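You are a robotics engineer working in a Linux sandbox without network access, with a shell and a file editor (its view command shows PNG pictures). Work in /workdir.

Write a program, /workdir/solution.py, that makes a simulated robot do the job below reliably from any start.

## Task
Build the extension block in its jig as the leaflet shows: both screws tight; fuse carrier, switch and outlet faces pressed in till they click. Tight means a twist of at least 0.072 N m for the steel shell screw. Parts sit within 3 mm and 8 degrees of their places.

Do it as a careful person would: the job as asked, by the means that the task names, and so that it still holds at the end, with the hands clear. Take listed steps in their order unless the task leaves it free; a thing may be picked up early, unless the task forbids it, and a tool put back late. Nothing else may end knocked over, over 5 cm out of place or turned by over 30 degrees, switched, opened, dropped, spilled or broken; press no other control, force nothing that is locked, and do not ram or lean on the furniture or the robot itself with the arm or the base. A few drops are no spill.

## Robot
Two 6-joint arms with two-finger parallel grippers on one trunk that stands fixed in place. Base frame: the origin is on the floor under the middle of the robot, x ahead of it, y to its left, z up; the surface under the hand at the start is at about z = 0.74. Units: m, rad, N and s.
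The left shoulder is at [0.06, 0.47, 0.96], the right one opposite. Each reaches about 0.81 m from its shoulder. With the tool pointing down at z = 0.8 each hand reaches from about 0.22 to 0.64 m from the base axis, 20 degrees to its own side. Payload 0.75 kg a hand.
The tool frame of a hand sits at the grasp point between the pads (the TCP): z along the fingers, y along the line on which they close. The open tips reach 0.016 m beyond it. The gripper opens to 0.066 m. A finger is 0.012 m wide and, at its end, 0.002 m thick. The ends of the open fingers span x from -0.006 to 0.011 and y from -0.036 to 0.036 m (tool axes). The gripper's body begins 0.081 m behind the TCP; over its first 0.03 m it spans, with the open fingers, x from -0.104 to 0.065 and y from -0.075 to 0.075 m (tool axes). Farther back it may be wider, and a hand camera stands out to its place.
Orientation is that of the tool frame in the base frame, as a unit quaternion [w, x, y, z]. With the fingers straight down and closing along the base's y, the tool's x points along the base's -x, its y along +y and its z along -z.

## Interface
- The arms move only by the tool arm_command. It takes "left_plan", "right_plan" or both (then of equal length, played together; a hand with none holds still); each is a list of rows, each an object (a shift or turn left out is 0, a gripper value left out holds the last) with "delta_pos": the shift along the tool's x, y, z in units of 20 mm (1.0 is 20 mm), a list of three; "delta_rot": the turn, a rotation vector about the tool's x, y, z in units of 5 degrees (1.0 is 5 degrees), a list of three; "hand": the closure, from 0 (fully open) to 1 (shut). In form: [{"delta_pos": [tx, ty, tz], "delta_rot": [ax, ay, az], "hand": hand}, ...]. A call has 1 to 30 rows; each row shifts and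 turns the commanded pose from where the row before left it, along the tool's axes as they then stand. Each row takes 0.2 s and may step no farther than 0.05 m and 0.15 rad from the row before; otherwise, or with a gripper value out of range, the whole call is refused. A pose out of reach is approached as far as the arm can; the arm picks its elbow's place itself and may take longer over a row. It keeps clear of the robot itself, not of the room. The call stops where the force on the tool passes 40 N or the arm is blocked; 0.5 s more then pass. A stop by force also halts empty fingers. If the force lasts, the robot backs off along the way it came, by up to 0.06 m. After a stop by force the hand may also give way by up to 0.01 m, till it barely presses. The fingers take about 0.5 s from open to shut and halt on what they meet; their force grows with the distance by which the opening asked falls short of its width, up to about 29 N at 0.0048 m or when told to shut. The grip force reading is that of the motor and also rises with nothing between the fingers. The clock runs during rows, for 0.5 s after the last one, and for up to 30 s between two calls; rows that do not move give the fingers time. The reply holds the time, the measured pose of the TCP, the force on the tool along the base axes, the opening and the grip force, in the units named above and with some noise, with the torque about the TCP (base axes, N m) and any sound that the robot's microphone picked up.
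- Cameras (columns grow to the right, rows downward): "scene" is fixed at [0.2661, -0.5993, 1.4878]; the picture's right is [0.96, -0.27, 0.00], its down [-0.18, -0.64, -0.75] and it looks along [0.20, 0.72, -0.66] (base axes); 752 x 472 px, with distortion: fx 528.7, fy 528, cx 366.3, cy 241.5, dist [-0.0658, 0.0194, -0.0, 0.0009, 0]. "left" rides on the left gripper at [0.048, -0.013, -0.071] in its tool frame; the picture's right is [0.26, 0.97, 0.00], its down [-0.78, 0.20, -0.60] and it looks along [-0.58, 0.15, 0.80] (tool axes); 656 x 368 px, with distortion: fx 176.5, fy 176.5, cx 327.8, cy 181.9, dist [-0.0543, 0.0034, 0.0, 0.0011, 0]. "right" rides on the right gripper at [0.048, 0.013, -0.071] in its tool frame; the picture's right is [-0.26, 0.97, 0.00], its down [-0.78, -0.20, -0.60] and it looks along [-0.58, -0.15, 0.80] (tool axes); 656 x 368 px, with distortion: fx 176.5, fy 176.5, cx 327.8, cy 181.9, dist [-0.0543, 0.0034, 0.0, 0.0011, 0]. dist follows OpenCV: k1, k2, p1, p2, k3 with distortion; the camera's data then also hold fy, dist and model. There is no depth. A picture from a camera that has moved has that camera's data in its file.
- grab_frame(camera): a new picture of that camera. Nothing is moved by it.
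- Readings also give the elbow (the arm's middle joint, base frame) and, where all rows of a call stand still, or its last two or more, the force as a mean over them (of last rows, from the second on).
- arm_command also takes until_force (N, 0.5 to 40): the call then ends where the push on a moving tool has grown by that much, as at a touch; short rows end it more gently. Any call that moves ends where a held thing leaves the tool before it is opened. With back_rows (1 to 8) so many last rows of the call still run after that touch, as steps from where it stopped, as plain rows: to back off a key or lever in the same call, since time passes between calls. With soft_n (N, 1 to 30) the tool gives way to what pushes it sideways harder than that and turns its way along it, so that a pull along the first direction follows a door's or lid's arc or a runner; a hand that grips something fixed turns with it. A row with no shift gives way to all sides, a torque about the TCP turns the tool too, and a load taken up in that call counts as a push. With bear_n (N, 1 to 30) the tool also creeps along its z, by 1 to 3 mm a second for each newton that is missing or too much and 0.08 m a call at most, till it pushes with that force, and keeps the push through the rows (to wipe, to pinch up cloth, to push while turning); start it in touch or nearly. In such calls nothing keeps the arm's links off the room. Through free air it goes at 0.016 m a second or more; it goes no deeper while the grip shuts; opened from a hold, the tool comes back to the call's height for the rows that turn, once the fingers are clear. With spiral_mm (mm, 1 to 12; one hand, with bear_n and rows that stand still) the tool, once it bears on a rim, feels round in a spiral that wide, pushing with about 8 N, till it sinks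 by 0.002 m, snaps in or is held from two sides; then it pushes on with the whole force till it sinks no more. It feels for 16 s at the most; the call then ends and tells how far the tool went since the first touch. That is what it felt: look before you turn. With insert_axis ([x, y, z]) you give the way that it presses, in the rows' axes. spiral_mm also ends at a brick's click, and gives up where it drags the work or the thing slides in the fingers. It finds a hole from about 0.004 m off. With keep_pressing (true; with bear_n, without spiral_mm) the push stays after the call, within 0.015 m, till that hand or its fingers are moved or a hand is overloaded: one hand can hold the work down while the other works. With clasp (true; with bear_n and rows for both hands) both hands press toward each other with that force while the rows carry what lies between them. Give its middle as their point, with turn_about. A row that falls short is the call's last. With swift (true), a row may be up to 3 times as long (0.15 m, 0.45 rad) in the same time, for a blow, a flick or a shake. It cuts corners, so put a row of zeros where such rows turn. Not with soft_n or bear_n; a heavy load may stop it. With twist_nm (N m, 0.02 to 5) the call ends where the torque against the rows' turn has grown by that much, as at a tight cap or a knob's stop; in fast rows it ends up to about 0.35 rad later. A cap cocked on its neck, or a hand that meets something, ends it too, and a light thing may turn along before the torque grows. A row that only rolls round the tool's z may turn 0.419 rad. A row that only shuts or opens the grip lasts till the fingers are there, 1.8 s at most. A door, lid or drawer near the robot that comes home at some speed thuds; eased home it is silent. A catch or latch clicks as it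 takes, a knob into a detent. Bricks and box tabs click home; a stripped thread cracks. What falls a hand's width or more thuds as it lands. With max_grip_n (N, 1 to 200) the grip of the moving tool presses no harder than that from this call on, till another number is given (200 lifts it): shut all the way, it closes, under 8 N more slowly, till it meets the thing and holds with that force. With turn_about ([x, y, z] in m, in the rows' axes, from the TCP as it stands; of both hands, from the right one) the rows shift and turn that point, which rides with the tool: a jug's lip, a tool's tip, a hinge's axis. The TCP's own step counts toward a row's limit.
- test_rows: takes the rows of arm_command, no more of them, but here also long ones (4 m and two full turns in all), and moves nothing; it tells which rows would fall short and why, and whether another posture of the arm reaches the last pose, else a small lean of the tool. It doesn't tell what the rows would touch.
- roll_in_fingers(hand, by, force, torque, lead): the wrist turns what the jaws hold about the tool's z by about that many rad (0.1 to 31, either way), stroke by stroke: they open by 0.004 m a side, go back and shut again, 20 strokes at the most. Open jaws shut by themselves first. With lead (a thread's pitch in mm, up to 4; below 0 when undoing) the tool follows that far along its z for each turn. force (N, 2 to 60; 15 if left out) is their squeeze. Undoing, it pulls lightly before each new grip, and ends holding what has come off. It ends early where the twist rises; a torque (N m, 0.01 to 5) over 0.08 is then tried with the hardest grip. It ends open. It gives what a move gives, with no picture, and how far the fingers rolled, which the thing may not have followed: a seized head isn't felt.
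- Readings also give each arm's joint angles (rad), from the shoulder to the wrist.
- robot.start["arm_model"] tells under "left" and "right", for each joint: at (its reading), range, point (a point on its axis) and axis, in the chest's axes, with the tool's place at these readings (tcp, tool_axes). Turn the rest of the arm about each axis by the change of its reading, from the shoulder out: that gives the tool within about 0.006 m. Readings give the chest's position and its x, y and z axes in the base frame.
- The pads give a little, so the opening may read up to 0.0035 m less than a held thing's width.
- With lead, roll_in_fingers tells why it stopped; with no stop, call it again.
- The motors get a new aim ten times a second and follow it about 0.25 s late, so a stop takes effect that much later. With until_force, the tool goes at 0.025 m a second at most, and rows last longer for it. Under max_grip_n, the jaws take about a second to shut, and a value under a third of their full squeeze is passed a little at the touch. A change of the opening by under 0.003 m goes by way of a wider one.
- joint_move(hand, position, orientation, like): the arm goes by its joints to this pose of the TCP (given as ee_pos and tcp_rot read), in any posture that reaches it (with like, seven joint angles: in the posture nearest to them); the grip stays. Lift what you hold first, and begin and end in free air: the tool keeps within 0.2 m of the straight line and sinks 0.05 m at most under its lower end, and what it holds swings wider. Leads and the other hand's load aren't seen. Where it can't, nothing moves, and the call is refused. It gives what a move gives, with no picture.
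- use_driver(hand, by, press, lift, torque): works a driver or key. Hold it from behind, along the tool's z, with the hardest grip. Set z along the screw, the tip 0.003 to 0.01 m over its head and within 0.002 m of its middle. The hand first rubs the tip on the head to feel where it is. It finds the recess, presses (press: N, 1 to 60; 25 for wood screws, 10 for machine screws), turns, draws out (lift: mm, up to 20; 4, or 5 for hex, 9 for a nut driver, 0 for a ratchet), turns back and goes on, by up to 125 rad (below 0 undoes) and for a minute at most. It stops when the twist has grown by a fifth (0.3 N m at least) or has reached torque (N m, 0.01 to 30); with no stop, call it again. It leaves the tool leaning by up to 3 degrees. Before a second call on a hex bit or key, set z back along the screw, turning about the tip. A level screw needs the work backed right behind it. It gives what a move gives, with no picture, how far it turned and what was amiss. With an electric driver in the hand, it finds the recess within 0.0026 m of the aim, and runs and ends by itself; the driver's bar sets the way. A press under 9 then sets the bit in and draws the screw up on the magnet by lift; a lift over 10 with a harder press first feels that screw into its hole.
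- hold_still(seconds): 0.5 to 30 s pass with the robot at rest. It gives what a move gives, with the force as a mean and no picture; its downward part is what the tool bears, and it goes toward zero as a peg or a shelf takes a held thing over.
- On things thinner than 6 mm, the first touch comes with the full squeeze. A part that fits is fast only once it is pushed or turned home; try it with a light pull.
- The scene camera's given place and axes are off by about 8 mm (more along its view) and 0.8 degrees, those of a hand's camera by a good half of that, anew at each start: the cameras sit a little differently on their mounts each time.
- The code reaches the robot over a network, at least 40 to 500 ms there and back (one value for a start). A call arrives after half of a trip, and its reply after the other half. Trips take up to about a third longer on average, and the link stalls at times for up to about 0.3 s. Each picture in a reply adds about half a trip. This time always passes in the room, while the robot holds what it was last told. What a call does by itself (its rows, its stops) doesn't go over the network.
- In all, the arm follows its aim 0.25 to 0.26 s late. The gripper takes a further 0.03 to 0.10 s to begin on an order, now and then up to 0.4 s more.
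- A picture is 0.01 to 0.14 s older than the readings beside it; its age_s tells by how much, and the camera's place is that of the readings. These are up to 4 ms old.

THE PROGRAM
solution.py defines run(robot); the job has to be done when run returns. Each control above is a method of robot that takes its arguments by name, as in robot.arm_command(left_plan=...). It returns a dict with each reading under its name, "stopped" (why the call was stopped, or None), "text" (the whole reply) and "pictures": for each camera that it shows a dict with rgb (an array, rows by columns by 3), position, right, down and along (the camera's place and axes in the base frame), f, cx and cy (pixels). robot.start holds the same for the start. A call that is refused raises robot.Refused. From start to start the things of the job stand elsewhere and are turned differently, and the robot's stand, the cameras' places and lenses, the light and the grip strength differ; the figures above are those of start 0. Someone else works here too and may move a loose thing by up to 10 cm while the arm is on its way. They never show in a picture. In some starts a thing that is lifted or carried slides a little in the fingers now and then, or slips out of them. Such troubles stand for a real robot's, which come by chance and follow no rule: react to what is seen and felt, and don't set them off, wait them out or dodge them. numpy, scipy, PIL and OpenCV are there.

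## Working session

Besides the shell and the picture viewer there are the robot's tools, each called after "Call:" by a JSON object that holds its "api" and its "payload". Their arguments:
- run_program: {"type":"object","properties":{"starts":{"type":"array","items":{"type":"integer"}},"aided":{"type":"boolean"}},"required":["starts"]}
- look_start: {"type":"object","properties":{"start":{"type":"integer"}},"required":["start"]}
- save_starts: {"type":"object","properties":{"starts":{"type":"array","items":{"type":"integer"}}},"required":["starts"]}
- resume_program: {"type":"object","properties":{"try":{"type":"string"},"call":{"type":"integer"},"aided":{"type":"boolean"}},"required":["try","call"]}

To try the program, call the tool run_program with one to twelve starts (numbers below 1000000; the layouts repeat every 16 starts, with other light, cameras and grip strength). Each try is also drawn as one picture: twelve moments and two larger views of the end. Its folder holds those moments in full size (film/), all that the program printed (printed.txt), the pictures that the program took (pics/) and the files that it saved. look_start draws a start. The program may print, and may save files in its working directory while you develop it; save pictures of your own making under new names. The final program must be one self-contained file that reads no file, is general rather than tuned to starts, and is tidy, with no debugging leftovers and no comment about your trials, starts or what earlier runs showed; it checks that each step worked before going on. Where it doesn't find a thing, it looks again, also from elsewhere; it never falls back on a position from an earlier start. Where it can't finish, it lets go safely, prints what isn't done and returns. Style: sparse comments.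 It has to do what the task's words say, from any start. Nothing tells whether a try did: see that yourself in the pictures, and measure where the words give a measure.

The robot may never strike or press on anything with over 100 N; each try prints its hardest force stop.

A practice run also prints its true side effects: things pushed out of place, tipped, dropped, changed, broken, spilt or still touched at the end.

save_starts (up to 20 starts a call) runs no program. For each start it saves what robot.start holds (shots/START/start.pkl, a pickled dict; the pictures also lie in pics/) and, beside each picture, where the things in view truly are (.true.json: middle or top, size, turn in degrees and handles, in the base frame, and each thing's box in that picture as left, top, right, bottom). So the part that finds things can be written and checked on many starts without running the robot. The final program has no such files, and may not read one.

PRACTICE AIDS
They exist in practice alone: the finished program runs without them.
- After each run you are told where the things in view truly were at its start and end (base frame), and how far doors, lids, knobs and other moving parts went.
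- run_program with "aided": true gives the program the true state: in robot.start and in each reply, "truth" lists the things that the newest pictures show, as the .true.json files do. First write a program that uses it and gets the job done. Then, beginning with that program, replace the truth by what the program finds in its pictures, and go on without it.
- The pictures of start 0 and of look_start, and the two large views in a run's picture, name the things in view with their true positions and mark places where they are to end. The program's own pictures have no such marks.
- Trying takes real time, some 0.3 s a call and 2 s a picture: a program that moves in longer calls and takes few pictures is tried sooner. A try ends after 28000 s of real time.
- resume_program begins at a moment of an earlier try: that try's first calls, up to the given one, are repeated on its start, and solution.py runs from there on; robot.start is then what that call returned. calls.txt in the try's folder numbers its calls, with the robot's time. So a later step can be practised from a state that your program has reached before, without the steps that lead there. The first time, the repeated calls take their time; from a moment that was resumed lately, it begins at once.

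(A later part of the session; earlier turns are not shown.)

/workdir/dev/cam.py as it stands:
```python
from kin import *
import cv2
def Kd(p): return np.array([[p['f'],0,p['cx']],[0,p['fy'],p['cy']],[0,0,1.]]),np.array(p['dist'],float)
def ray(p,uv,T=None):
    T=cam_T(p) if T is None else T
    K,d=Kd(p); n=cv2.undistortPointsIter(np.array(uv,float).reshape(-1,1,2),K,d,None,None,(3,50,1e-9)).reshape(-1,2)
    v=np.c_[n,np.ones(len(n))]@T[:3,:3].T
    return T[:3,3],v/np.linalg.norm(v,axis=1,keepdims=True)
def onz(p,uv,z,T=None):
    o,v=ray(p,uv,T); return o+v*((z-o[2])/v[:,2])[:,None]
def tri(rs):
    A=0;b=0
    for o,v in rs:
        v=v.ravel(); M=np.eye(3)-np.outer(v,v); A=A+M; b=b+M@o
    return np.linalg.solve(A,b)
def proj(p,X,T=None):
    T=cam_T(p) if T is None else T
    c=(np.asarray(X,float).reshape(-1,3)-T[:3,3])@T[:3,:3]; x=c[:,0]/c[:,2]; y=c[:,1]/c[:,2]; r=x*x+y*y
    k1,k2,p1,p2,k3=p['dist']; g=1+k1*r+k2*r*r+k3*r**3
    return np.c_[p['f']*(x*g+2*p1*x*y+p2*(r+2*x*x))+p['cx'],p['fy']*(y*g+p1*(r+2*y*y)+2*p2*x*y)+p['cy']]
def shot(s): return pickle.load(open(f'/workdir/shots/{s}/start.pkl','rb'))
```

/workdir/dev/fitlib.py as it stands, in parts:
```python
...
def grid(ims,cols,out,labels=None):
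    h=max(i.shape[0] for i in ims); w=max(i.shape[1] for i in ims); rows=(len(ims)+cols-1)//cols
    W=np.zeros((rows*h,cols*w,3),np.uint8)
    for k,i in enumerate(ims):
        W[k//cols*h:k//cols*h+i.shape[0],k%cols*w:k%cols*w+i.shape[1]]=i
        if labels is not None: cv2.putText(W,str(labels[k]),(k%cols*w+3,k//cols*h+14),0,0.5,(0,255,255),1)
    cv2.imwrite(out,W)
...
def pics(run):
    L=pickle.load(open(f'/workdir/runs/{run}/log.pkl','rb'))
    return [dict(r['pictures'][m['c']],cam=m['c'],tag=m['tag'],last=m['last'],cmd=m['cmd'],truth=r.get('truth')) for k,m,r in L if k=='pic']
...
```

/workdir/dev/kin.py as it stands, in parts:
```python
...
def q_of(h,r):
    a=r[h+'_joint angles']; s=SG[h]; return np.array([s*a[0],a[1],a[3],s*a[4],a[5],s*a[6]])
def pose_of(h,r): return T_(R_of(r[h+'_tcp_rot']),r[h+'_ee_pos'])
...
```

```bash
cd /workdir; cat solution.py; cat dev/mont.py dev/dry.py; ls runs/006_start0 runs/006_start0/pics | head -60; cat runs/006_start14/printed.txt | head -120
```

```text
import sys; sys.path.insert(0,'/workdir/dev')
from kin import *
D=np.radians
MID=np.array([0,-13,8,2,-6,0])*1e-3; HALF=np.array([5.5,14,8,4,4,5])*1e-3
def run(robot):
    b=Bot(robot); rng=np.random.default_rng(1)
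    sid=[s for s in range(16) if np.allclose(pickle.load(open(f'/workdir/shots/{s}/start.pkl','rb'))['left_ee_pos'],robot.start['left_ee_pos'],atol=1e-3)][0]
    try:
        def at(h,p,yaw,tilt,head=None,tag='',hand=None,cam=None):
            T=tool(p,D(yaw),D(tilt),head_of(h,p) if head is None else D(head)); q=ik(h,T)
            if q is None or (q<LO).any() or (q>HI).any(): print('no ik',h,p,yaw,tilt); return
            U=T.copy(); U[2,3]+=.02
            if ik(h,U) is None: U=T
            b.play(h,b.jline(h,U)); b.play(h,[fk(h,q+MID)]*2,hand); b.grab(cam or h,tag); b.play(h,[U])
        def around(h,c,tag,yaws,dz=.045,tilt=28):
            for y in yaws:
                u=np.array([np.cos(D(y)),np.sin(D(y)),0]); at(h,np.array(c)+u*.012+[0,0,dz],y,tilt,y,tag)
        b.jgo('right',tool([.25,-.45,1.08]))
        h='left'
        if sid==14:
            T=tool([.53,.09,.83],D(-90),D(18),D(-90)); b.jgo(h,T); q=ik(h,T); U=T.copy(); U[2,3]+=.012
            for k in range(8):
                b.play(h,[U,U]); b.play(h,b.line(h,T,.004),); b.log[-1][1]['e']='rep'
            for amp in (1.0,1.5):
              for k in range(8):
                qq=q+rng.uniform(-1,1,6)*.006
                b.play(h,[fk(h,qq+MID+(HALF+amp*.012*(1-i/7))*(-1)**i*[1,1,-1,1,1,1]) for i in range(8) for _ in range(2)]+[fk(h,qq+MID)]); b.log[-1][1]['e']='deg%.1f'%amp
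            for rows in (1,2):
              for d in (0,2,4,6,9):
                for sg in (1,1,1,-1,-1,-1):
                    qq=q_of(h,b.last); b.play(h,[fk(h,qq+MID+sg*(HALF+d*1e-3)*[1,1,-1,1,1,1])]*rows+[fk(h,qq+MID)]); b.log[-1][1]['e']='pulse%d %d'%(rows,sg*d)
        if sid==0:
            b.jgo(h,tool([.45,.2,.9]))
            around(h,[.478,.155,.762],'sleeve',[30,-20,-70,-120,-160]); around(h,[.492,.057,.767],'fuse',[10,-40,-90,-120])
            around(h,[.369,.198,.753],'face',[60,0,-60,-120,-170]); around(h,[.55,.25,.761],'strip',[40,0,-40,-80,-120,-160],.04)
            around(h,[.57,.25,.761],'strip',[0,-20],.035,42)
            around(h,[.55,.12,.765],'shell',[0,-45,-90],.055); around(h,[.389,.08,.76],'upper',[20,-30,-80,-130],.05); around(h,[.389,-.02,.76],'upper',[-10,-60,-110],.05)
        if sid==2:
            b.jgo(h,tool([.45,.2,.9]))
            around(h,[.377,.135,.752],'screw',[50,0,-50,-100,-150],.035,35); around(h,[.615,.111,.768],'switch',[-5,-30,-55],.05,35);  around(h,[.457,.156,.758],'face',[40,-10,-60,-110,-160],.04)
            around(h,[.332,-.036,.75],'sleeve',[-10,-50,-90,-130]); b.jgo(h,tool([.3,.2,.95])); b.jgo(h,tool([.25,.45,1.08]))
            h='right'; b.jgo(h,tool([.3,-.15,1.1])); b.jgo(h,tool([.33,-.04,.9])); around(h,[.332,-.036,.75],'sleeve',[30,80,130],.05)
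        if sid in(9,13):
            b.jgo(h,tool([.35,.2,.95]))
            if sid==9: around(h,[.361,.033,.756],'switch',[20,-30,-80,-130,-170],.05)
            b.jgo(h,tool([.3,.2,.98])); b.jgo(h,tool([.25,.45,1.08])); h='right'; s=-1; n=0; b.jgo(h,tool([.3,-.15,1.1])); b.jgo(h,tool([.36,-.05,1.03]))
            while n<24:
                p=np.array([rng.uniform(.40,.58),rng.uniform(-.05,.05),rng.uniform(.86,.98)])
                T=tool(p,D(rng.uniform(-150,60))*s,D(rng.uniform(0,32)),head_of(h,p)+D(rng.uniform(-60,60))); q=ik(h,T)
                if q is None or q[2]<.55 or q[0]<.76 or (q<LO+.1).any() or (q>HI-.1).any(): continue
                C=T@np.array([[.26*s,-.775,-.579,.048],[.967,.2*s,.153*s,-.013*s],[0,-.6,.8,-.071],[0,0,0,1]]); c=(np.array([[.55,.10,.765],[.55,-.01,.765]])-C[:3,3])@C[:3,:3]; u=c[:,:2]/c[:,2:]
                if (np.abs(u[:,0])>1.2).any() or (u[:,1]<-.95).any() or (u[:,1]>.0).any(): continue
                b.play(h,b.jline(h,T)+[T]); b.grab(h,'cal'); n+=1
    finally:
        b.save()
import sys, cv2, numpy as np, os
# usage: mont.py out cols scale [crop x0,y0,x1,y1] [rot] files...
a=sys.argv[1:]; out=a[0]; cols=int(a[1]); sc=float(a[2]); a=a[3:]; crop=None; rot=False; gain=False
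while a[0] in('crop','rot','gain'):
    if a[0]=='crop': crop=list(map(int,a[1].split(','))); a=a[2:]
    elif a[0]=='gain': gain=True; a=a[1:]
    else: rot=True; a=a[1:]
ims=[]
for f in a:
    im=cv2.imread(f)
    if crop: im=im[crop[1]:crop[3],crop[0]:crop[2]]
    if gain: im=(255*np.clip(im/np.percentile(im,99.5),0,1)**0.7).astype(np.uint8)
    if rot: im=im[::-1,::-1]
    im=cv2.resize(im,None,fx=sc,fy=sc,interpolation=cv2.INTER_CUBIC if sc>=1 else cv2.INTER_AREA).copy()
    cv2.putText(im,os.path.basename(f)[:-4],(3,14),0,0.5,(0,255,255),1); ims.append(im)
h=max(i.shape[0] for i in ims); w=max(i.shape[1] for i in ims); rows=(len(ims)+cols-1)//cols
W=np.zeros((rows*h,cols*w,3),np.uint8)
for k,i in enumerate(ims): W[k//cols*h:k//cols*h+i.shape[0],k%cols*w:k%cols*w+i.shape[1]]=i
cv2.imwrite(out,W)
import sys; sys.path.insert(0,'/workdir'); sys.path.insert(0,'/workdir/dev')
from kin import *
import solution, collections
class Fake:
    Refused=Exception
    def __init__(s,n): s.start=pickle.load(open(f'/workdir/shots/{n}/start.pkl','rb')); s.t=0
    def arm_command(s,**k):
        for a in ('left_plan','right_plan'):
            if a in k: s.t+=len(k[a])*.2+.5
        return s.start
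    def grab_frame(s,camera): return s.start
    def hold_still(s,seconds): return s.start
os.chdir('/tmp'); f=Fake(int(sys.argv[1])); solution.run(f); print('time',f.t)
runs/006_start0:
calls.txt
film
film.png
log.pkl
pics
printed.txt
solution.py

runs/006_start0/pics:
000_left.json
000_left.png
000_right.json
000_right.png
000_scene.json
000_scene.png
006_left.json
006_left.png
011_left.json
011_left.png
016_left.json
016_left.png
020_left.json
020_left.png
025_left.json
025_left.png
030_left.json
030_left.png
035_left.json
035_left.png
039_left.json
039_left.png
044_left.json
044_left.png
049_left.json
049_left.png
054_left.json
054_left.png
059_left.json
059_left.png
063_left.json
063_left.png
068_left.json
068_left.png
075_left.json
075_left.png
080_left.json
080_left.png
085_left.json
085_left.png
089_left.json
089_left.png
094_left.json
094_left.png
099_left.json
099_left.png
105_left.json
105_left.png
110_left.json
110_left.png
STOPPED stopped in row 2 (left hand): the force on the tool passed its limit at 40 N (the readings are from after the stop); the commanded pose is now the measured one
STOPPED stopped in row 2 (left hand): the force on the tool passed its limit at 40 N (the readings are from after the stop); the commanded pose is now the measured one
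```

View /workdir/start0/pics/000_scene.png

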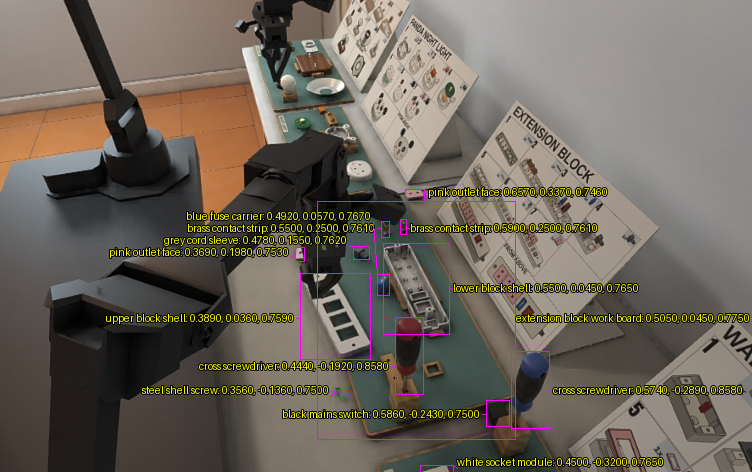

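```bash
cd /workdir/dev; cat > a1.py <<'E'
from fitlib import *
L=pickle.load(open('/workdir/runs/006_start14/log.pkl','rb'))
prev=None
for k,m,r in L:
    if k!='move' or m['h']!='left': continue
    q=q_of('left',r); qc=ik('left',m['cmd']['left']); P=pose_of('left',r)
    if 'e' in m: print('%-10s'%m['e'],'cmd-q',np.round((qc-q)*1e3,1),'dq',np.round((q-prev)*1e3,1),'p',np.round(P[:3,3]*1e3,1),'dp',np.round((P[:3,3]-pp)*1e3,1),r['stopped'] and 'STOP')
    prev=q; pp=P[:3,3]
E
python3 a1.py
```

```text
rep        cmd-q [  3.8  -7.7  25.1   0.8 -13.1   3. ] dq [  0.   2.  -2.  -2. -25.   0.] p [531.   86.9 833.8] dp [ 4.5 -2.6  0.5] None
rep        cmd-q [  3.8  -7.7  25.1   0.8 -11.1   3. ] dq [  0.   2.   0.  -2. -27.   0.] p [531.3  87.  833.4] dp [ 4.3 -2.  -0.8] None
rep        cmd-q [ 3.8 -7.7 20.1  0.8 -8.1  3. ] dq [  0.   2.   2.  -2. -26.   2.] p [530.7  87.2 831.8] dp [ 3.8 -2.2 -0.7] None
rep        cmd-q [  1.8  -7.7  23.1   0.8 -13.1   3. ] dq [  2.   2.  -1.  -2. -21.   0.] p [530.8  87.1 833.2] dp [ 4.  -2.5  0.7] None
rep        cmd-q [  1.8  -9.7  25.1   0.8 -11.1   3. ] dq [  0.   4.   0.  -2. -25.   0.] p [531.3  87.  833.1] dp [ 3.7 -2.  -0.9] None
rep        cmd-q [  1.8  -9.7  25.1   0.8 -10.1   5. ] dq [  0.   2.   2.  -2. -26.   0.] p [531.4  87.  832.3] dp [ 4.  -2.1 -1. ] None
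rep        cmd-q [  1.8  -9.7  25.1   0.8 -13.1   5. ] dq [  0.   2.   0.  -2. -23.   0.] p [530.8  87.3 832.3] dp [ 3.6 -1.9 -0.1] None
rep        cmd-q [  1.8 -11.7  29.1   0.8 -11.1   5. ] dq [  0.   2.  -4.   0. -23.   0.] p [532.   86.5 833.1] dp [ 4.6 -2.8  1.2] None
deg1.0     cmd-q [  1.9 -27.3  23.8   1.2 -11.4   6.1] dq [ 0.  8.  9.  7. -8. -2.] p [531.4  89.6 824. ] dp [-0.6  3.1 -9.1] None
deg1.0     cmd-q [  3.7 -19.8  16.7   0.1  -7.1   3.5] dq [  2. -14.  12. -10.   1.   4.] p [529.5  89.8 828.8] dp [-1.9  0.2  4.8] None
deg1.0     cmd-q [  1.7 -24.2  16.7   2.2  -7.5   5.9] dq [-4.  9. -3.  3. -7. -4.] p [529.4  87.7 825. ] dp [-0.1 -2.1 -3.8] None
deg1.0     cmd-q [  3.2 -20.6  13.1   0.1  -5.3   1.8] dq [ -3. -10.   9.   0.   2.  11.] p [527.6  87.2 828.8] dp [-1.8 -0.5  3.8] None
deg1.0     cmd-q [  0.3 -32.   28.6   1.1 -11.2   6.7] dq [ 12.  17. -18.  -1.   2.  -5.] p [533.3  91.  823.6] dp [ 5.7  3.8 -5.2] None
deg1.0     cmd-q [  1.9 -30.3  20.5   2.1 -10.8   3.1] dq [-7. -9.  9.  5.  5.  3.] p [528.9  89.3 825.9] dp [-4.4 -1.7  2.3] None
deg1.0     cmd-q [  1.2 -27.4  20.6   2.5  -8.4   4.3] dq [-5.  2. -2. -9. -2. -2.] p [527.3  85.9 825.7] dp [-1.6 -3.4 -0.2] None
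deg1.0     cmd-q [  0.9 -25.6  18.1   0.9 -12.    4.1] dq [ 7. -5.  7.  7.  2. -1.] p [529.   90.8 826.5] dp [1.7 4.9 0.8] None
deg1.5     cmd-q [  0.5 -28.9  16.3  -2.8  -5.8   8.7] dq [ -5.  10.   0.   7. -10.  -4.] p [527.9  88.6 819.9] dp [-1.1 -2.2 -6.6] None
deg1.5     cmd-q [  3.1 -25.7  14.3   0.1  -5.6   2.7] dq [ -2. -12.   4.  -2.   8.   2.] p [526.7  89.  825.4] dp [-1.2  0.4  5.5] None
deg1.5     cmd-q [  2.  -24.6  24.8   0.4  -8.1   2.4] dq [  2.  -2. -13.  -2.   2.  -2.] p [530.   87.4 830.9] dp [ 3.3 -1.6  5.5] None
deg1.5     cmd-q [  1.3 -28.   22.7   1.3  -7.3   6.8] dq [ 0. 11.  4.  2. -9. -2.] p [529.4  88.  824. ] dp [-0.6  0.6 -6.9] None
deg1.5     cmd-q [  1.5 -26.6  24.1   2.1 -10.    3.1] dq [  8.  -4.  -4. -12.   9.   9.] p [531.3  90.7 827. ] dp [1.9 2.7 3. ] None
deg1.5     cmd-q [  0.7 -27.1  21.    0.7  -8.9   3.6] dq [ 0.  6.  4.  4.  0. -9.] p [530.6  92.  822.5] dp [-0.7  1.3 -4.5] None
deg1.5     cmd-q [  1.7 -30.   18.   -0.3  -8.6   2.8] dq [-1. -7.  5.  0. -5.  2.] p [530.4  91.2 825.5] dp [-0.2 -0.8  3. ] None
deg1.5     cmd-q [  2.1 -22.6  19.8  -0.2  -8.    6.1] dq [-2. -6. -7. -2. -2. -2.] p [532.2  88.2 831.4] dp [ 1.8 -3.   5.9] None
pulse1 0   cmd-q [  0. -22.  24.   2.  -8.   1.] dq [  0.   9. -16.   0.   2.  -1.] p [534.   86.8 830.9] dp [ 1.8 -1.4 -0.5] None
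pulse1 0   cmd-q [  0. -22.  25.   0. -11.   0.] dq [  0.   9. -17.   2.   5.   0.] p [536.   85.4 831.4] dp [ 2.  -1.4  0.5] None
pulse1 0   cmd-q [  0. -20.  32.   1. -24.   4.] dq [  0.   7. -24.   1.  18.  -4.] p [537.1  84.7 833.9] dp [ 1.1 -0.7  2.5] None
pulse1 0   cmd-q [  0. -13.  12.   2.  -6.   3.] dq [ 0.  0. -4.  0.  0. -3.] p [537.9  83.8 835.1] dp [ 0.8 -0.9  1.2] None
pulse1 0   cmd-q [  0. -13.  22.   2. -14.   2.] dq [  0.   0. -14.   0.   8.  -2.] p [539.3  82.5 840.1] dp [ 1.4 -1.3  5. ] None
pulse1 0   cmd-q [  0. -11.  11.   2.  -6.   4.] dq [ 0. -2. -3.  0.  0. -4.] p [539.9  82.1 841.8] dp [ 0.6 -0.4  1.7] None
pulse1 2   cmd-q [  0. -24.  33.   0. -24.   3.] dq [  0.  11. -25.   2.  18.  -3.] p [541.2  81.1 843.8] dp [ 1.3 -1.   2. ] None
pulse1 2   cmd-q [  0. -23.  39.  -1. -27.   4.] dq [  0.  10. -31.   3.  21.  -4.] p [542.9  80.4 846.2] dp [ 1.7 -0.7  2.4] None
pulse1 2   cmd-q [  0. -22.  34.  -0. -23.   3.] dq [  0.   9. -26.   2.  17.  -3.] p [544.1  79.6 848.6] dp [ 1.2 -0.8  2.4] None
pulse1 -2  cmd-q [  0. -13.  15.   4. -10.   2.] dq [ 0.  0. -7. -2.  4. -2.] p [544.8  78.3 851.1] dp [ 0.7 -1.3  2.5] None
pulse1 -2  cmd-q [  2. -22.  17.   0.  -7.   5.] dq [-2.  9. -9.  2.  1. -5.] p [545.2  77.9 849.1] dp [ 0.4 -0.4 -2. ] None
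pulse1 -2  cmd-q [  0. -14.  27.   4. -17.   3.] dq [  0.   1. -19.  -2.  11.  -3.] p [546.5  76.3 853.5] dp [ 1.3 -1.6  4.4] None
pulse1 4   cmd-q [ -0. -26.  26.  -0. -13.   0.] dq [  0.  13. -18.   2.   7.   0.] p [547.5  75.7 852.2] dp [ 1.  -0.6 -1.3] None
pulse1 4   cmd-q [  0. -27.  36.  -2. -27.   4.] dq [  0.  14. -28.   4.  21.  -4.] p [548.   75.9 851.8] dp [ 0.5  0.2 -0.4] None
pulse1 4   cmd-q [ -0. -28.  50.   1. -34.   5.] dq [  0.  15. -42.   1.  28.  -5.] p [549.3  74.7 854.7] dp [ 1.3 -1.2  2.9] None
pulse1 -4  cmd-q [  2. -22.  37.   2. -20.   4.] dq [ -2.   9. -29.   0.  14.  -4.] p [550.3  72.2 858.5] dp [ 1.  -2.5  3.8] None
pulse1 -4  cmd-q [  0. -25.  48.   3. -20.  10.] dq [  0.  12. -40.  -1.  14. -10.] p [553.   69.4 864.2] dp [ 2.7 -2.8  5.7] None
pulse1 -4  cmd-q [  1. -31.  45.   2. -18.  11.] dq [ -1.  18. -37.   0.  12. -11.] p [554.9  67.6 864.9] dp [ 1.9 -1.8  0.7] None
pulse1 6   cmd-q [  0.  -6.  74.  -1. -42.   8.] dq [  0.  -7. -66.   3.  36.  -8.] p [559.3  65.  891.1] dp [ 4.4 -2.6 26.2] None
pulse1 6   cmd-q [ -1.   3.  35.  -3. -54.  -3.] dq [  1. -16. -27.   5.  48.   3.] p [556.8  68.9 907.3] dp [-2.5  3.9 16.2] STOP
pulse1 6   cmd-q [ -4. -13.  16.  -4. -75.  -5.] dq [ 4.  0. -8.  6. 69.  5.] p [548.   77.6 907.3] dp [-8.8  8.7  0. ] STOP
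pulse1 -6  cmd-q [  0.  -1.  15.  -6. -71. -11.] dq [  0. -12.  -7.   8.  65.  11.] p [539.9  85.  914.3] dp [-8.1  7.4  7. ] None
pulse1 -6  cmd-q [  2.   3.  -6.  -5. -78. -12.] dq [ -2. -16.  14.   7.  72.  12.] p [527.3  94.2 917.1] dp [-12.6   9.2   2.8] None
pulse1 -6  cmd-q [  3. -25.   1.  -7. -95.  -9.] dq [-3. 12.  7.  9. 89.  9.] p [511.4 105.7 906.9] dp [-15.9  11.5 -10.2] None
pulse1 9   cmd-q [ -3.  -3. -41.  -9. -79. -19.] dq [  3. -10.  49.  11.  73.  19.] p [496.2 121.1 901. ] dp [-15.2  15.4  -5.9] None
pulse1 9   cmd-q [ -2.   5. -51. -13. -62. -16.] dq [  2. -18.  59.  15.  56.  16.] p [482.1 136.2 896.2] dp [-14.1  15.1  -4.8] None
pulse1 9   cmd-q [ -2.  -3. -41. -16. -70. -21.] dq [  2. -10.  49.  18.  64.  21.] p [468.7 152.  892.6] dp [-13.4  15.8  -3.6] None
pulse1 -9  cmd-q [  6.  10. -60. -13. -60. -17.] dq [ -6. -23.  68.  15.  54.  17.] p [452.2 164.5 892.6] dp [-16.5  12.5   0. ] None
pulse1 -9  cmd-q [  3.  11. -60. -16. -64. -16.] dq [ -3. -24.  68.  18.  58.  16.] p [435.5 178.4 895.4] dp [-16.7  13.9   2.8] None
pulse1 -9  cmd-q [  2.  12. -51. -17. -46. -22.] dq [ -2. -25.  59.  19.  40.  22.] p [423.4 190.1 900.1] dp [-12.1  11.7   4.7] None
pulse2 0   cmd-q [  0.   2. -45. -24. -15. -21.] dq [  0. -15.  53.  26.   9.  21.] p [417.3 200.2 897.5] dp [-6.1 10.1 -2.6] None
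pulse2 0   cmd-q [ -2.   3. -47. -26. -11. -28.] dq [  2. -16.  55.  28.   5.  28.] p [411.4 210.8 895.5] dp [-5.9 10.6 -2. ] None
pulse2 0   cmd-q [ -0.   5. -43. -30. -11. -30.] dq [  0. -18.  51.  32.   5.  30.] p [406.1 221.6 894.9] dp [-5.3 10.8 -0.6] None
pulse2 0   cmd-q [ -0.  20. -50. -26. -10. -28.] dq [  0. -33.  58.  28.   4.  28.] p [399.8 231.5 900.8] dp [-6.3  9.9  5.9] None
pulse2 0   cmd-q [ -0.  22. -46. -31. -11. -35.] dq [  0. -35.  54.  33.   5.  35.] p [394.7 241.8 907.2] dp [-5.1 10.3  6.4] None
pulse2 0   cmd-q [ -0.  18. -42. -31. -10. -36.] dq [  0. -31.  50.  33.   4.  36.] p [389.8 252.  913.5] dp [-4.9 10.2  6.3] None
pulse2 2   cmd-q [ -2.   8. -34. -40.  -9. -41.] dq [  2. -21.  42.  42.   3.  41.] p [387.1 263.4 916.7] dp [-2.7 11.4  3.2] None
pulse2 2   cmd-q [ -3.   8. -34. -40.  -8. -47.] dq [  3. -21.  42.  42.   2.  47.] p [384.7 274.8 920.1] dp [-2.4 11.4  3.4] None
pulse2 2   cmd-q [ -2.   8. -32. -45.  -9. -52.] dq [  2. -21.  40.  47.   3.  52.] p [383.2 286.8 924.5] dp [-1.5 12.   4.4] None
pulse2 -2  cmd-q [  0.  22. -38. -43.  -8. -52.] dq [  0. -35.  46.  45.   2.  52.] p [379.8 297.8 933.2] dp [-3.4 11.   8.7] None
pulse2 -2  cmd-q [  0.  23. -35. -45. -10. -56.] dq [  0. -36.  43.  47.   4.  56.] p [377.1 309.  943.2] dp [-2.7 11.2 10. ] None
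pulse2 -2  cmd-q [  0.  26. -34. -45.  -9. -53.] dq [  0. -39.  42.  47.   3.  53.] p [373.9 319.7 954.3] dp [-3.2 10.7 11.1] None
pulse2 4   cmd-q [  0.  29. -38. -53. -10. -69.] dq [  0. -42.  46.  55.   4.  69.] p [371.4 331.7 966.6] dp [-2.5 12.  12.3] None
pulse2 4   cmd-q [  0.   2. -11. -25.  -7. -34.] dq [  0. -15.  19.  27.   1.  34.] p [370.5 337.5 970.8] dp [-0.9  5.8  4.2] None
pulse2 4   cmd-q [ -5.   1.  -7. -30.  -6. -38.] dq [  5. -14.  15.  32.   0.  38.] p [371.4 345.  975.6] dp [0.9 7.5 4.8] None
pulse2 -4  cmd-q [  2.  17. -17. -33.  -8. -35.] dq [ -2. -30.  25.  35.   2.  35.] p [370.1 351.1 984.7] dp [-1.3  6.1  9.1] None
pulse2 -4  cmd-q [  3.  17. -15. -31. -10. -44.] dq [ -3. -30.  23.  33.   4.  44.] p [368.3 357.3 994.4] dp [-1.8  6.2  9.7] None
pulse2 -4  cmd-q [  2.  18. -14. -36.  -7. -45.] dq [ -2. -31.  22.  38.   1.  45.] p [ 366.8  363.6 1004.4] dp [-1.5  6.3 10. ] None
pulse2 6   cmd-q [  0. -13.   8.   2.  -6.   0.] dq [0. 0. 0. 0. 0. 0.] p [ 366.8  363.7 1004.4] dp [0.  0.1 0. ] None
pulse2 6   cmd-q [ -9. -15.   6.   0.  -6.  -7.] dq [9. 2. 2. 2. 0. 7.] p [ 368.1  366.9 1004.2] dp [ 1.3  3.2 -0.2] None
pulse2 6   cmd-q [ -9. -14.   8.  -3.  -6.  -2.] dq [9. 1. 0. 5. 0. 2.] p [ 369.2  370.1 1003.5] dp [ 1.1  3.2 -0.7] None
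pulse2 -6  cmd-q [-0. -5. -1.  7. -6.  0.] dq [ 0. -8.  9. -5.  0.  0.] p [ 367.   370.6 1004.6] dp [-2.2  0.5  1.1] None
pulse2 -6  cmd-q [-0. -7. -1.  9. -6.  2.] dq [ 0. -6.  9. -7.  0. -2.] p [ 364.8  371.  1005.1] dp [-2.2  0.4  0.5] None
pulse2 -6  cmd-q [ 0. -6. -2.  7. -6.  4.] dq [ 0. -7. 10. -5.  0. -4.] p [ 362.2  371.6 1005.3] dp [-2.6  0.6  0.2] None
pulse2 9   cmd-q [-10. -15.   8.  -1.  -6.  -7.] dq [10.  2.  0.  3.  0.  7.] p [ 363.5  375.4 1005.2] dp [ 1.3  3.8 -0.1] None
pulse2 9   cmd-q [ -9. -15.   8.  -2.  -6.  -7.] dq [9. 2. 0. 4. 0. 7.] p [ 364.6  378.6 1004.3] dp [ 1.1  3.2 -0.9] None
pulse2 9   cmd-q [-10. -16.   6.  -1.  -6.  -4.] dq [10.  3.  2.  3.  0.  4.] p [ 366.  382. 1004.] dp [ 1.4  3.4 -0.3] None
pulse2 -9  cmd-q [ 2.  1. -7.  3. -5. -2.] dq [ -2. -14.  15.  -1.  -1.   2.] p [ 362.3  382.9 1005.8] dp [-3.7  0.9  1.8] None
pulse2 -9  cmd-q [ 3.  1. -6.  6. -7. -1.] dq [ -3. -14.  14.  -4.   1.   1.] p [ 358.4  383.5 1008.1] dp [-3.9  0.6  2.3] None
pulse2 -9  cmd-q [ 4. -1. -3.  7. -6.  3.] dq [ -4. -12.  11.  -5.   0.  -3.] p [ 355.3  383.3 1009.9] dp [-3.1 -0.2  1.8] None
```

```bash
cd /workdir/dev; cat > a2.py <<'E'
from fitlib import *
import sys
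for run in ['006_start0','006_start2','006_start9']:
    P=pics(run); print(run,[(i,p['tag']) for i,p in enumerate(P)])
E
python3 a2.py; python3 - <<'E'
import json
d=json.load(open('/workdir/shots/0/pics/000_scene.true.json')); print(json.dumps(d)[:3000])
E
```

```text
006_start0 [(0, 'sleeve'), (1, 'sleeve'), (2, 'sleeve'), (3, 'sleeve'), (4, 'sleeve'), (5, 'fuse'), (6, 'fuse'), (7, 'fuse'), (8, 'fuse'), (9, 'face'), (10, 'face'), (11, 'face'), (12, 'face'), (13, 'face'), (14, 'strip'), (15, 'strip'), (16, 'strip'), (17, 'strip'), (18, 'strip'), (19, 'strip'), (20, 'strip'), (21, 'strip'), (22, 'shell'), (23, 'shell'), (24, 'shell'), (25, 'upper'), (26, 'upper'), (27, 'upper'), (28, 'upper'), (29, 'upper'), (30, 'upper'), (31, 'upper')]
006_start2 [(0, 'screw'), (1, 'screw'), (2, 'screw'), (3, 'screw'), (4, 'screw'), (5, 'switch'), (6, 'switch'), (7, 'switch'), (8, 'face'), (9, 'face'), (10, 'face'), (11, 'face'), (12, 'face'), (13, 'sleeve'), (14, 'sleeve'), (15, 'sleeve'), (16, 'sleeve'), (17, 'sleeve'), (18, 'sleeve'), (19, 'sleeve')]
006_start9 [(0, 'switch'), (1, 'switch'), (2, 'switch'), (3, 'switch'), (4, 'switch'), (5, 'cal'), (6, 'cal'), (7, 'cal'), (8, 'cal'), (9, 'cal'), (10, 'cal'), (11, 'cal'), (12, 'cal'), (13, 'cal'), (14, 'cal'), (15, 'cal'), (16, 'cal'), (17, 'cal'), (18, 'cal'), (19, 'cal'), (20, 'cal'), (21, 'cal'), (22, 'cal'), (23, 'cal'), (24, 'cal'), (25, 'cal'), (26, 'cal'), (27, 'cal'), (28, 'cal')]
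{"time_s": 0.0, "things": [{"name": "grey cord sleeve", "centre": [0.478, 0.155, 0.762], "size": [0.031, 0.018, 0.02], "yaw": -61.0, "tilt": 0, "foot_top_z": [0.752, 0.772], "box": [353, 246, 369, 259]}, {"name": "upper block shell", "centre": [0.389, 0.036, 0.759], "size": [0.22, 0.056, 0.014], "yaw": 98.0, "tilt": 0, "foot_top_z": [0.752, 0.766], "box": [300, 273, 370, 359]}, {"name": "brass contact strip", "centre": [0.59, 0.25, 0.761], "size": [0.096, 0.004, 0.019], "yaw": -90.0, "tilt": 0, "foot_top_z": [0.752, 0.771], "box": [400, 219, 406, 234]}, {"name": "brass contact strip", "centre": [0.55, 0.25, 0.761], "size": [0.096, 0.004, 0.019], "yaw": -90.0, "tilt": 0, "foot_top_z": [0.752, 0.771], "box": [381, 221, 389, 237]}, {"name": "blue fuse carrier", "centre": [0.492, 0.057, 0.767], "size": [0.012, 0.028, 0.03], "yaw": 131.0, "tilt": 0, "foot_top_z": [0.752, 0.782], "box": [377, 274, 389, 295]}, {"name": "black mains switch", "centre": [0.586, -0.243, 0.75], "size": [0.02, 0.026, 0.032], "yaw": -3.0, "tilt": 90, "foot_top_z": [0.74, 0.76], "box": [486, 400, 509, 426]}, {"name": "steel shell screw", "centre": [0.356, -0.136, 0.75], "size": [0.009, 0.009, 0.02], "yaw": 16.0, "tilt": 0, "foot_top_z": [0.74, 0.76], "box": [335, 387, 341, 397]}, {"name": "steel shell screw", "centre": [0.485, -0.123, 0.762], "size": [0.009, 0.009, 0.02], "yaw": -52.0, "tilt": 0, "foot_top_z": [0.752, 0.772]}, {"name": "pink outlet face", "centre": [0.429, 0.324, 0.752], "size": [0.031, 0.039, 0.012], "yaw": 103.0, "tilt": 44, "foot_top_z": [0.737, 0.767]}, {"name": "pink outlet face", "centre": [0.369, 0.198, 0.753], "size": [0.031, 0.039, 0.012], "yaw": 68.0, "tilt": 23, "foot_top_z": [0.738, 0.768], "box": [295, 247, 304, 261]}, {"name": "pink outlet face", "centre": [0.657, 0.337,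 0.746], "size": [0.031, 0.039, 0.012], "yaw": -93.0, "tilt": 0, "foot_top_z": [0.74, 0.752], "box": [405, 189, 424, 201]}, {"name": "cross screwdriver", "centre": [0.444, -0.192, 0.858], "size": [0.204, 0.034, 0.031], "yaw": 92.0, "tilt": 88, "foot_top_z": [0.756, 0.961], "handles": [[0.444, -0.195, 0.915]], "box": [395, 317, 423, 394]}, {"name": "extension block work board", "centre": [0.505, 0.045, 0.775], "size": [0.536, 0.25, 0.07], "yaw": -90.0, "tilt": 0, "foot_top_z": [0.74, 0.81], "box": [317, 201, 515, 439]}, {"name": "lower block shell", "centre": [0.55, 0.045, 0.765], "size": [0.22, 0.056, 0.027], "yaw": -90.0, "tilt": 0, "foot_top_z": [0.752, 0.779], "box": [383, 243, 449, 334]}, {"name": "cross screwdriver", "centre": [0.574, -0.289, 0.858], "size": [0.204, 0.034, 0.031], "yaw": 92.0, "tilt": 88, "foot_top_z": [0.756, 0.961], "handles": [[0.574, -0.292, 0.915]], "box": [511, 351, 549, 428]}, {"name": "white socket module", "centre": [0.45, -0.32, 0.765], "size": [0.024, 0.039, 0.026], "yaw": -90.0, "tilt": 0, "foot_top_z": [0.752, 0.778], "box": [420, 465, 453, 491]}]}
```

```bash
cd /workdir/dev; cat > a3.py <<'E'
from fitlib import *
import sys
def crop(p,X,r,out=300):
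    uv=proj(p,X)[0]; x,y=int(np.clip(uv[0],r,656-r)),int(np.clip(uv[1],r,368-r))
    im=p['rgb'][y-r:y+r,x-r:x+r,::-1][::-1,::-1]
    im=(255*np.clip(im/np.percentile(im,99.7),0,1)**0.7).astype(np.uint8)
    return cv2.resize(im,(out,out),interpolation=cv2.INTER_CUBIC)
if __name__=='__main__':
    P0=pics('006_start0'); P2=pics('006_start2'); P9=pics('006_start9')
    ims=[crop(p,[.478,.155,.762],55) for p in P0[0:5]]+[crop(p,[.332,-.036,.75],55) for p in P2[13:18]]+[crop(p,[.492,.057,.767],55) for p in P0[5:9]]+[crop(P2[18],[.332,-.036,.75],55)]
    grid(ims,5,'/workdir/v/a.png')
E
python3 a3.py
```

```text
(no output)
```

View /workdir/v/a.png

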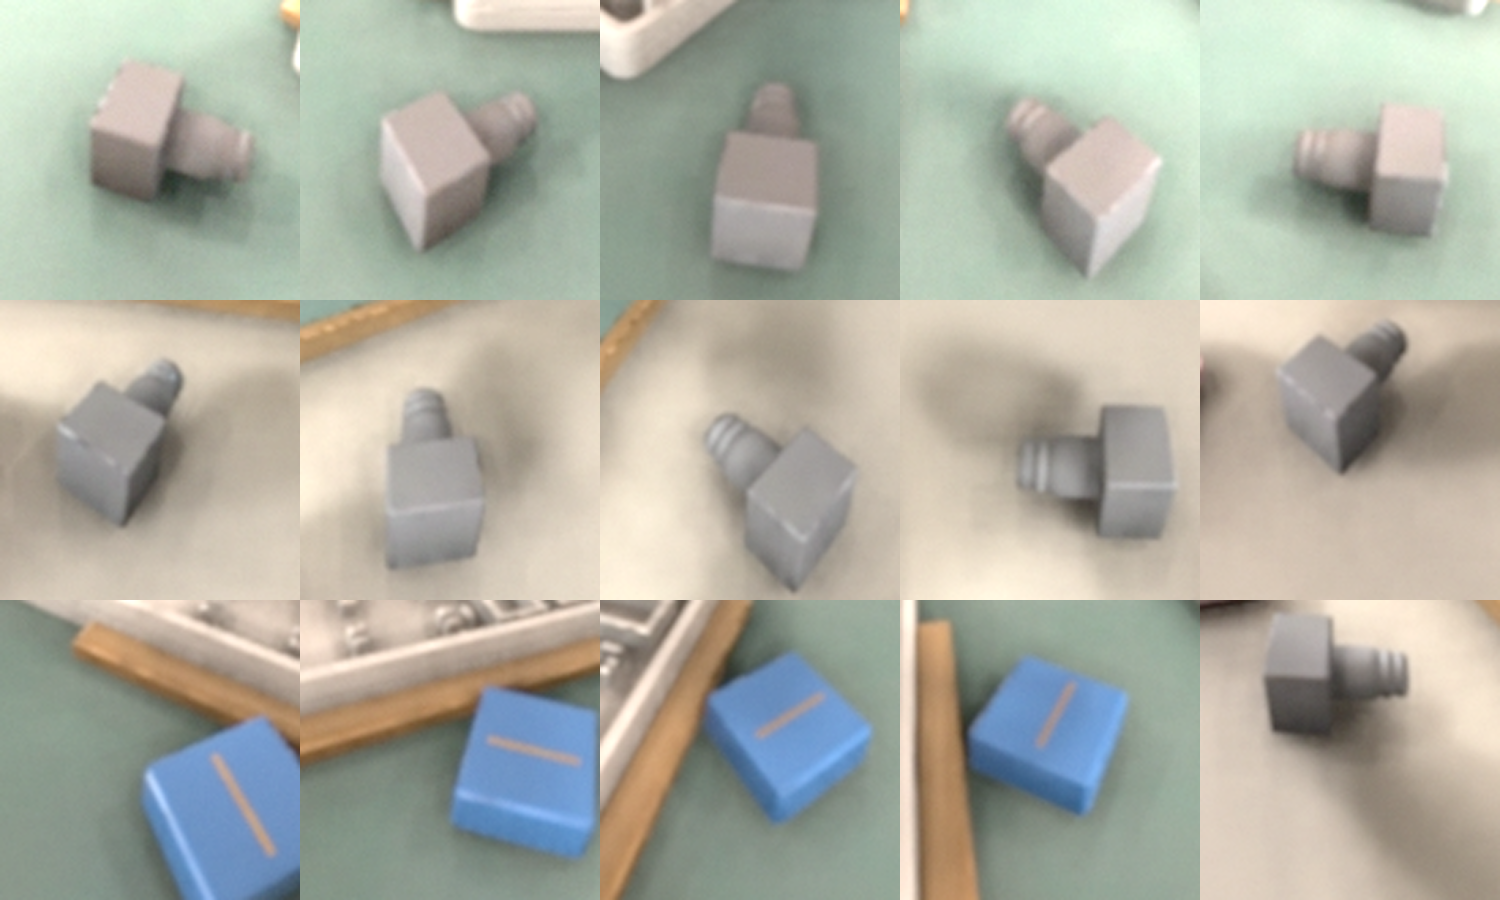

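```bash
cd /workdir/dev; cat > a4.py <<'E'
from a3 import *
P0=pics('006_start0'); P2=pics('006_start2'); P9=pics('006_start9')
ims=[crop(p,[.615,.111,.768],55) for p in P2[5:8]]+[crop(p,[.361,.033,.756],55) for p in P9[0:5:3]]+[crop(p,[.457,.156,.758],60) for p in P2[8:13]]+[crop(p,[.369,.198,.753],60) for p in P0[9:14]]+[crop(p,[.377,.135,.752],40) for p in P2[0:5]]
grid(ims,5,'/workdir/v/a.png')
E
python3 a4.py
```

```text
(no output)
```

View /workdir/v/a.png

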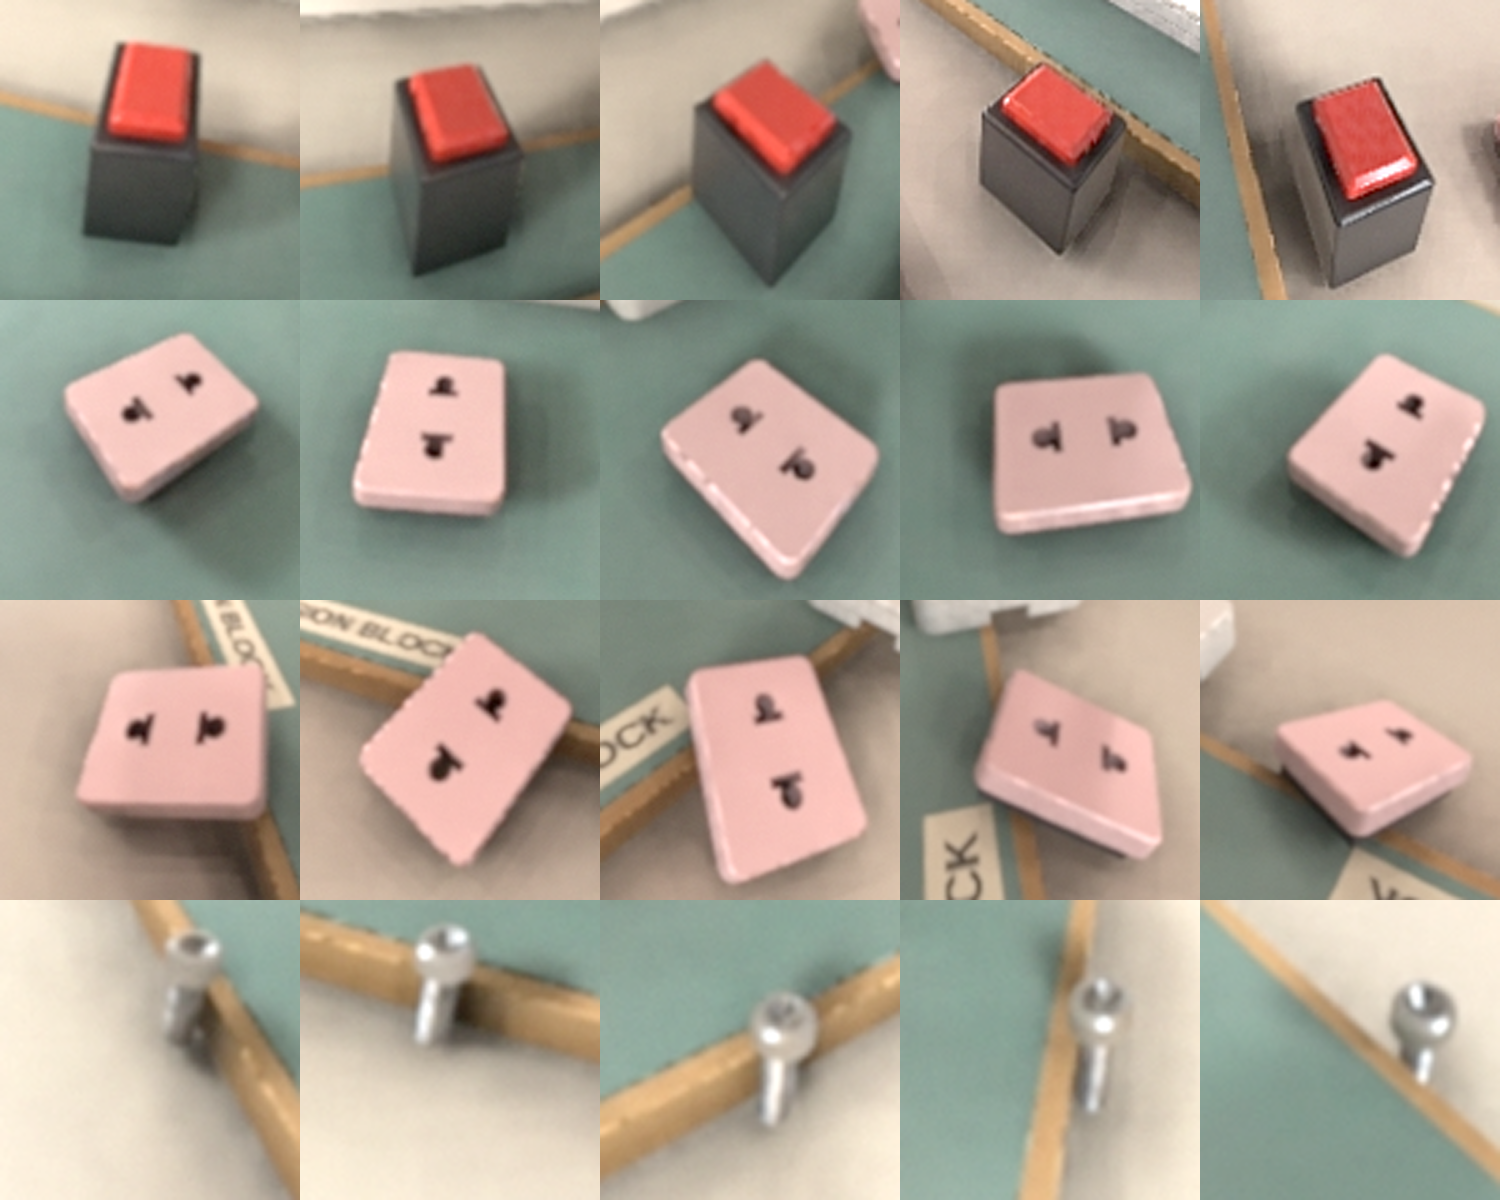

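```bash
cd /workdir/dev; cat > a5.py <<'E'
from a3 import *
P0=pics('006_start0')
def cr(p,x0=130,x1=530,y0=0,y1=230,sc=1.3):
    im=p['rgb'][y0:y1,x0:x1,::-1][::-1,::-1]; im=(255*np.clip(im/np.percentile(im,99.7),0,1)**0.8).astype(np.uint8)
    return cv2.resize(im,None,fx=sc,fy=sc,interpolation=cv2.INTER_CUBIC)
grid([cr(P0[i]) for i in (14,15,17,20,21,23,25,26,27,29,30,31)],3,'/workdir/v/a.png',(14,15,17,20,21,23,25,26,27,29,30,31))
E
python3 a5.py
```

```text
(no output)
```

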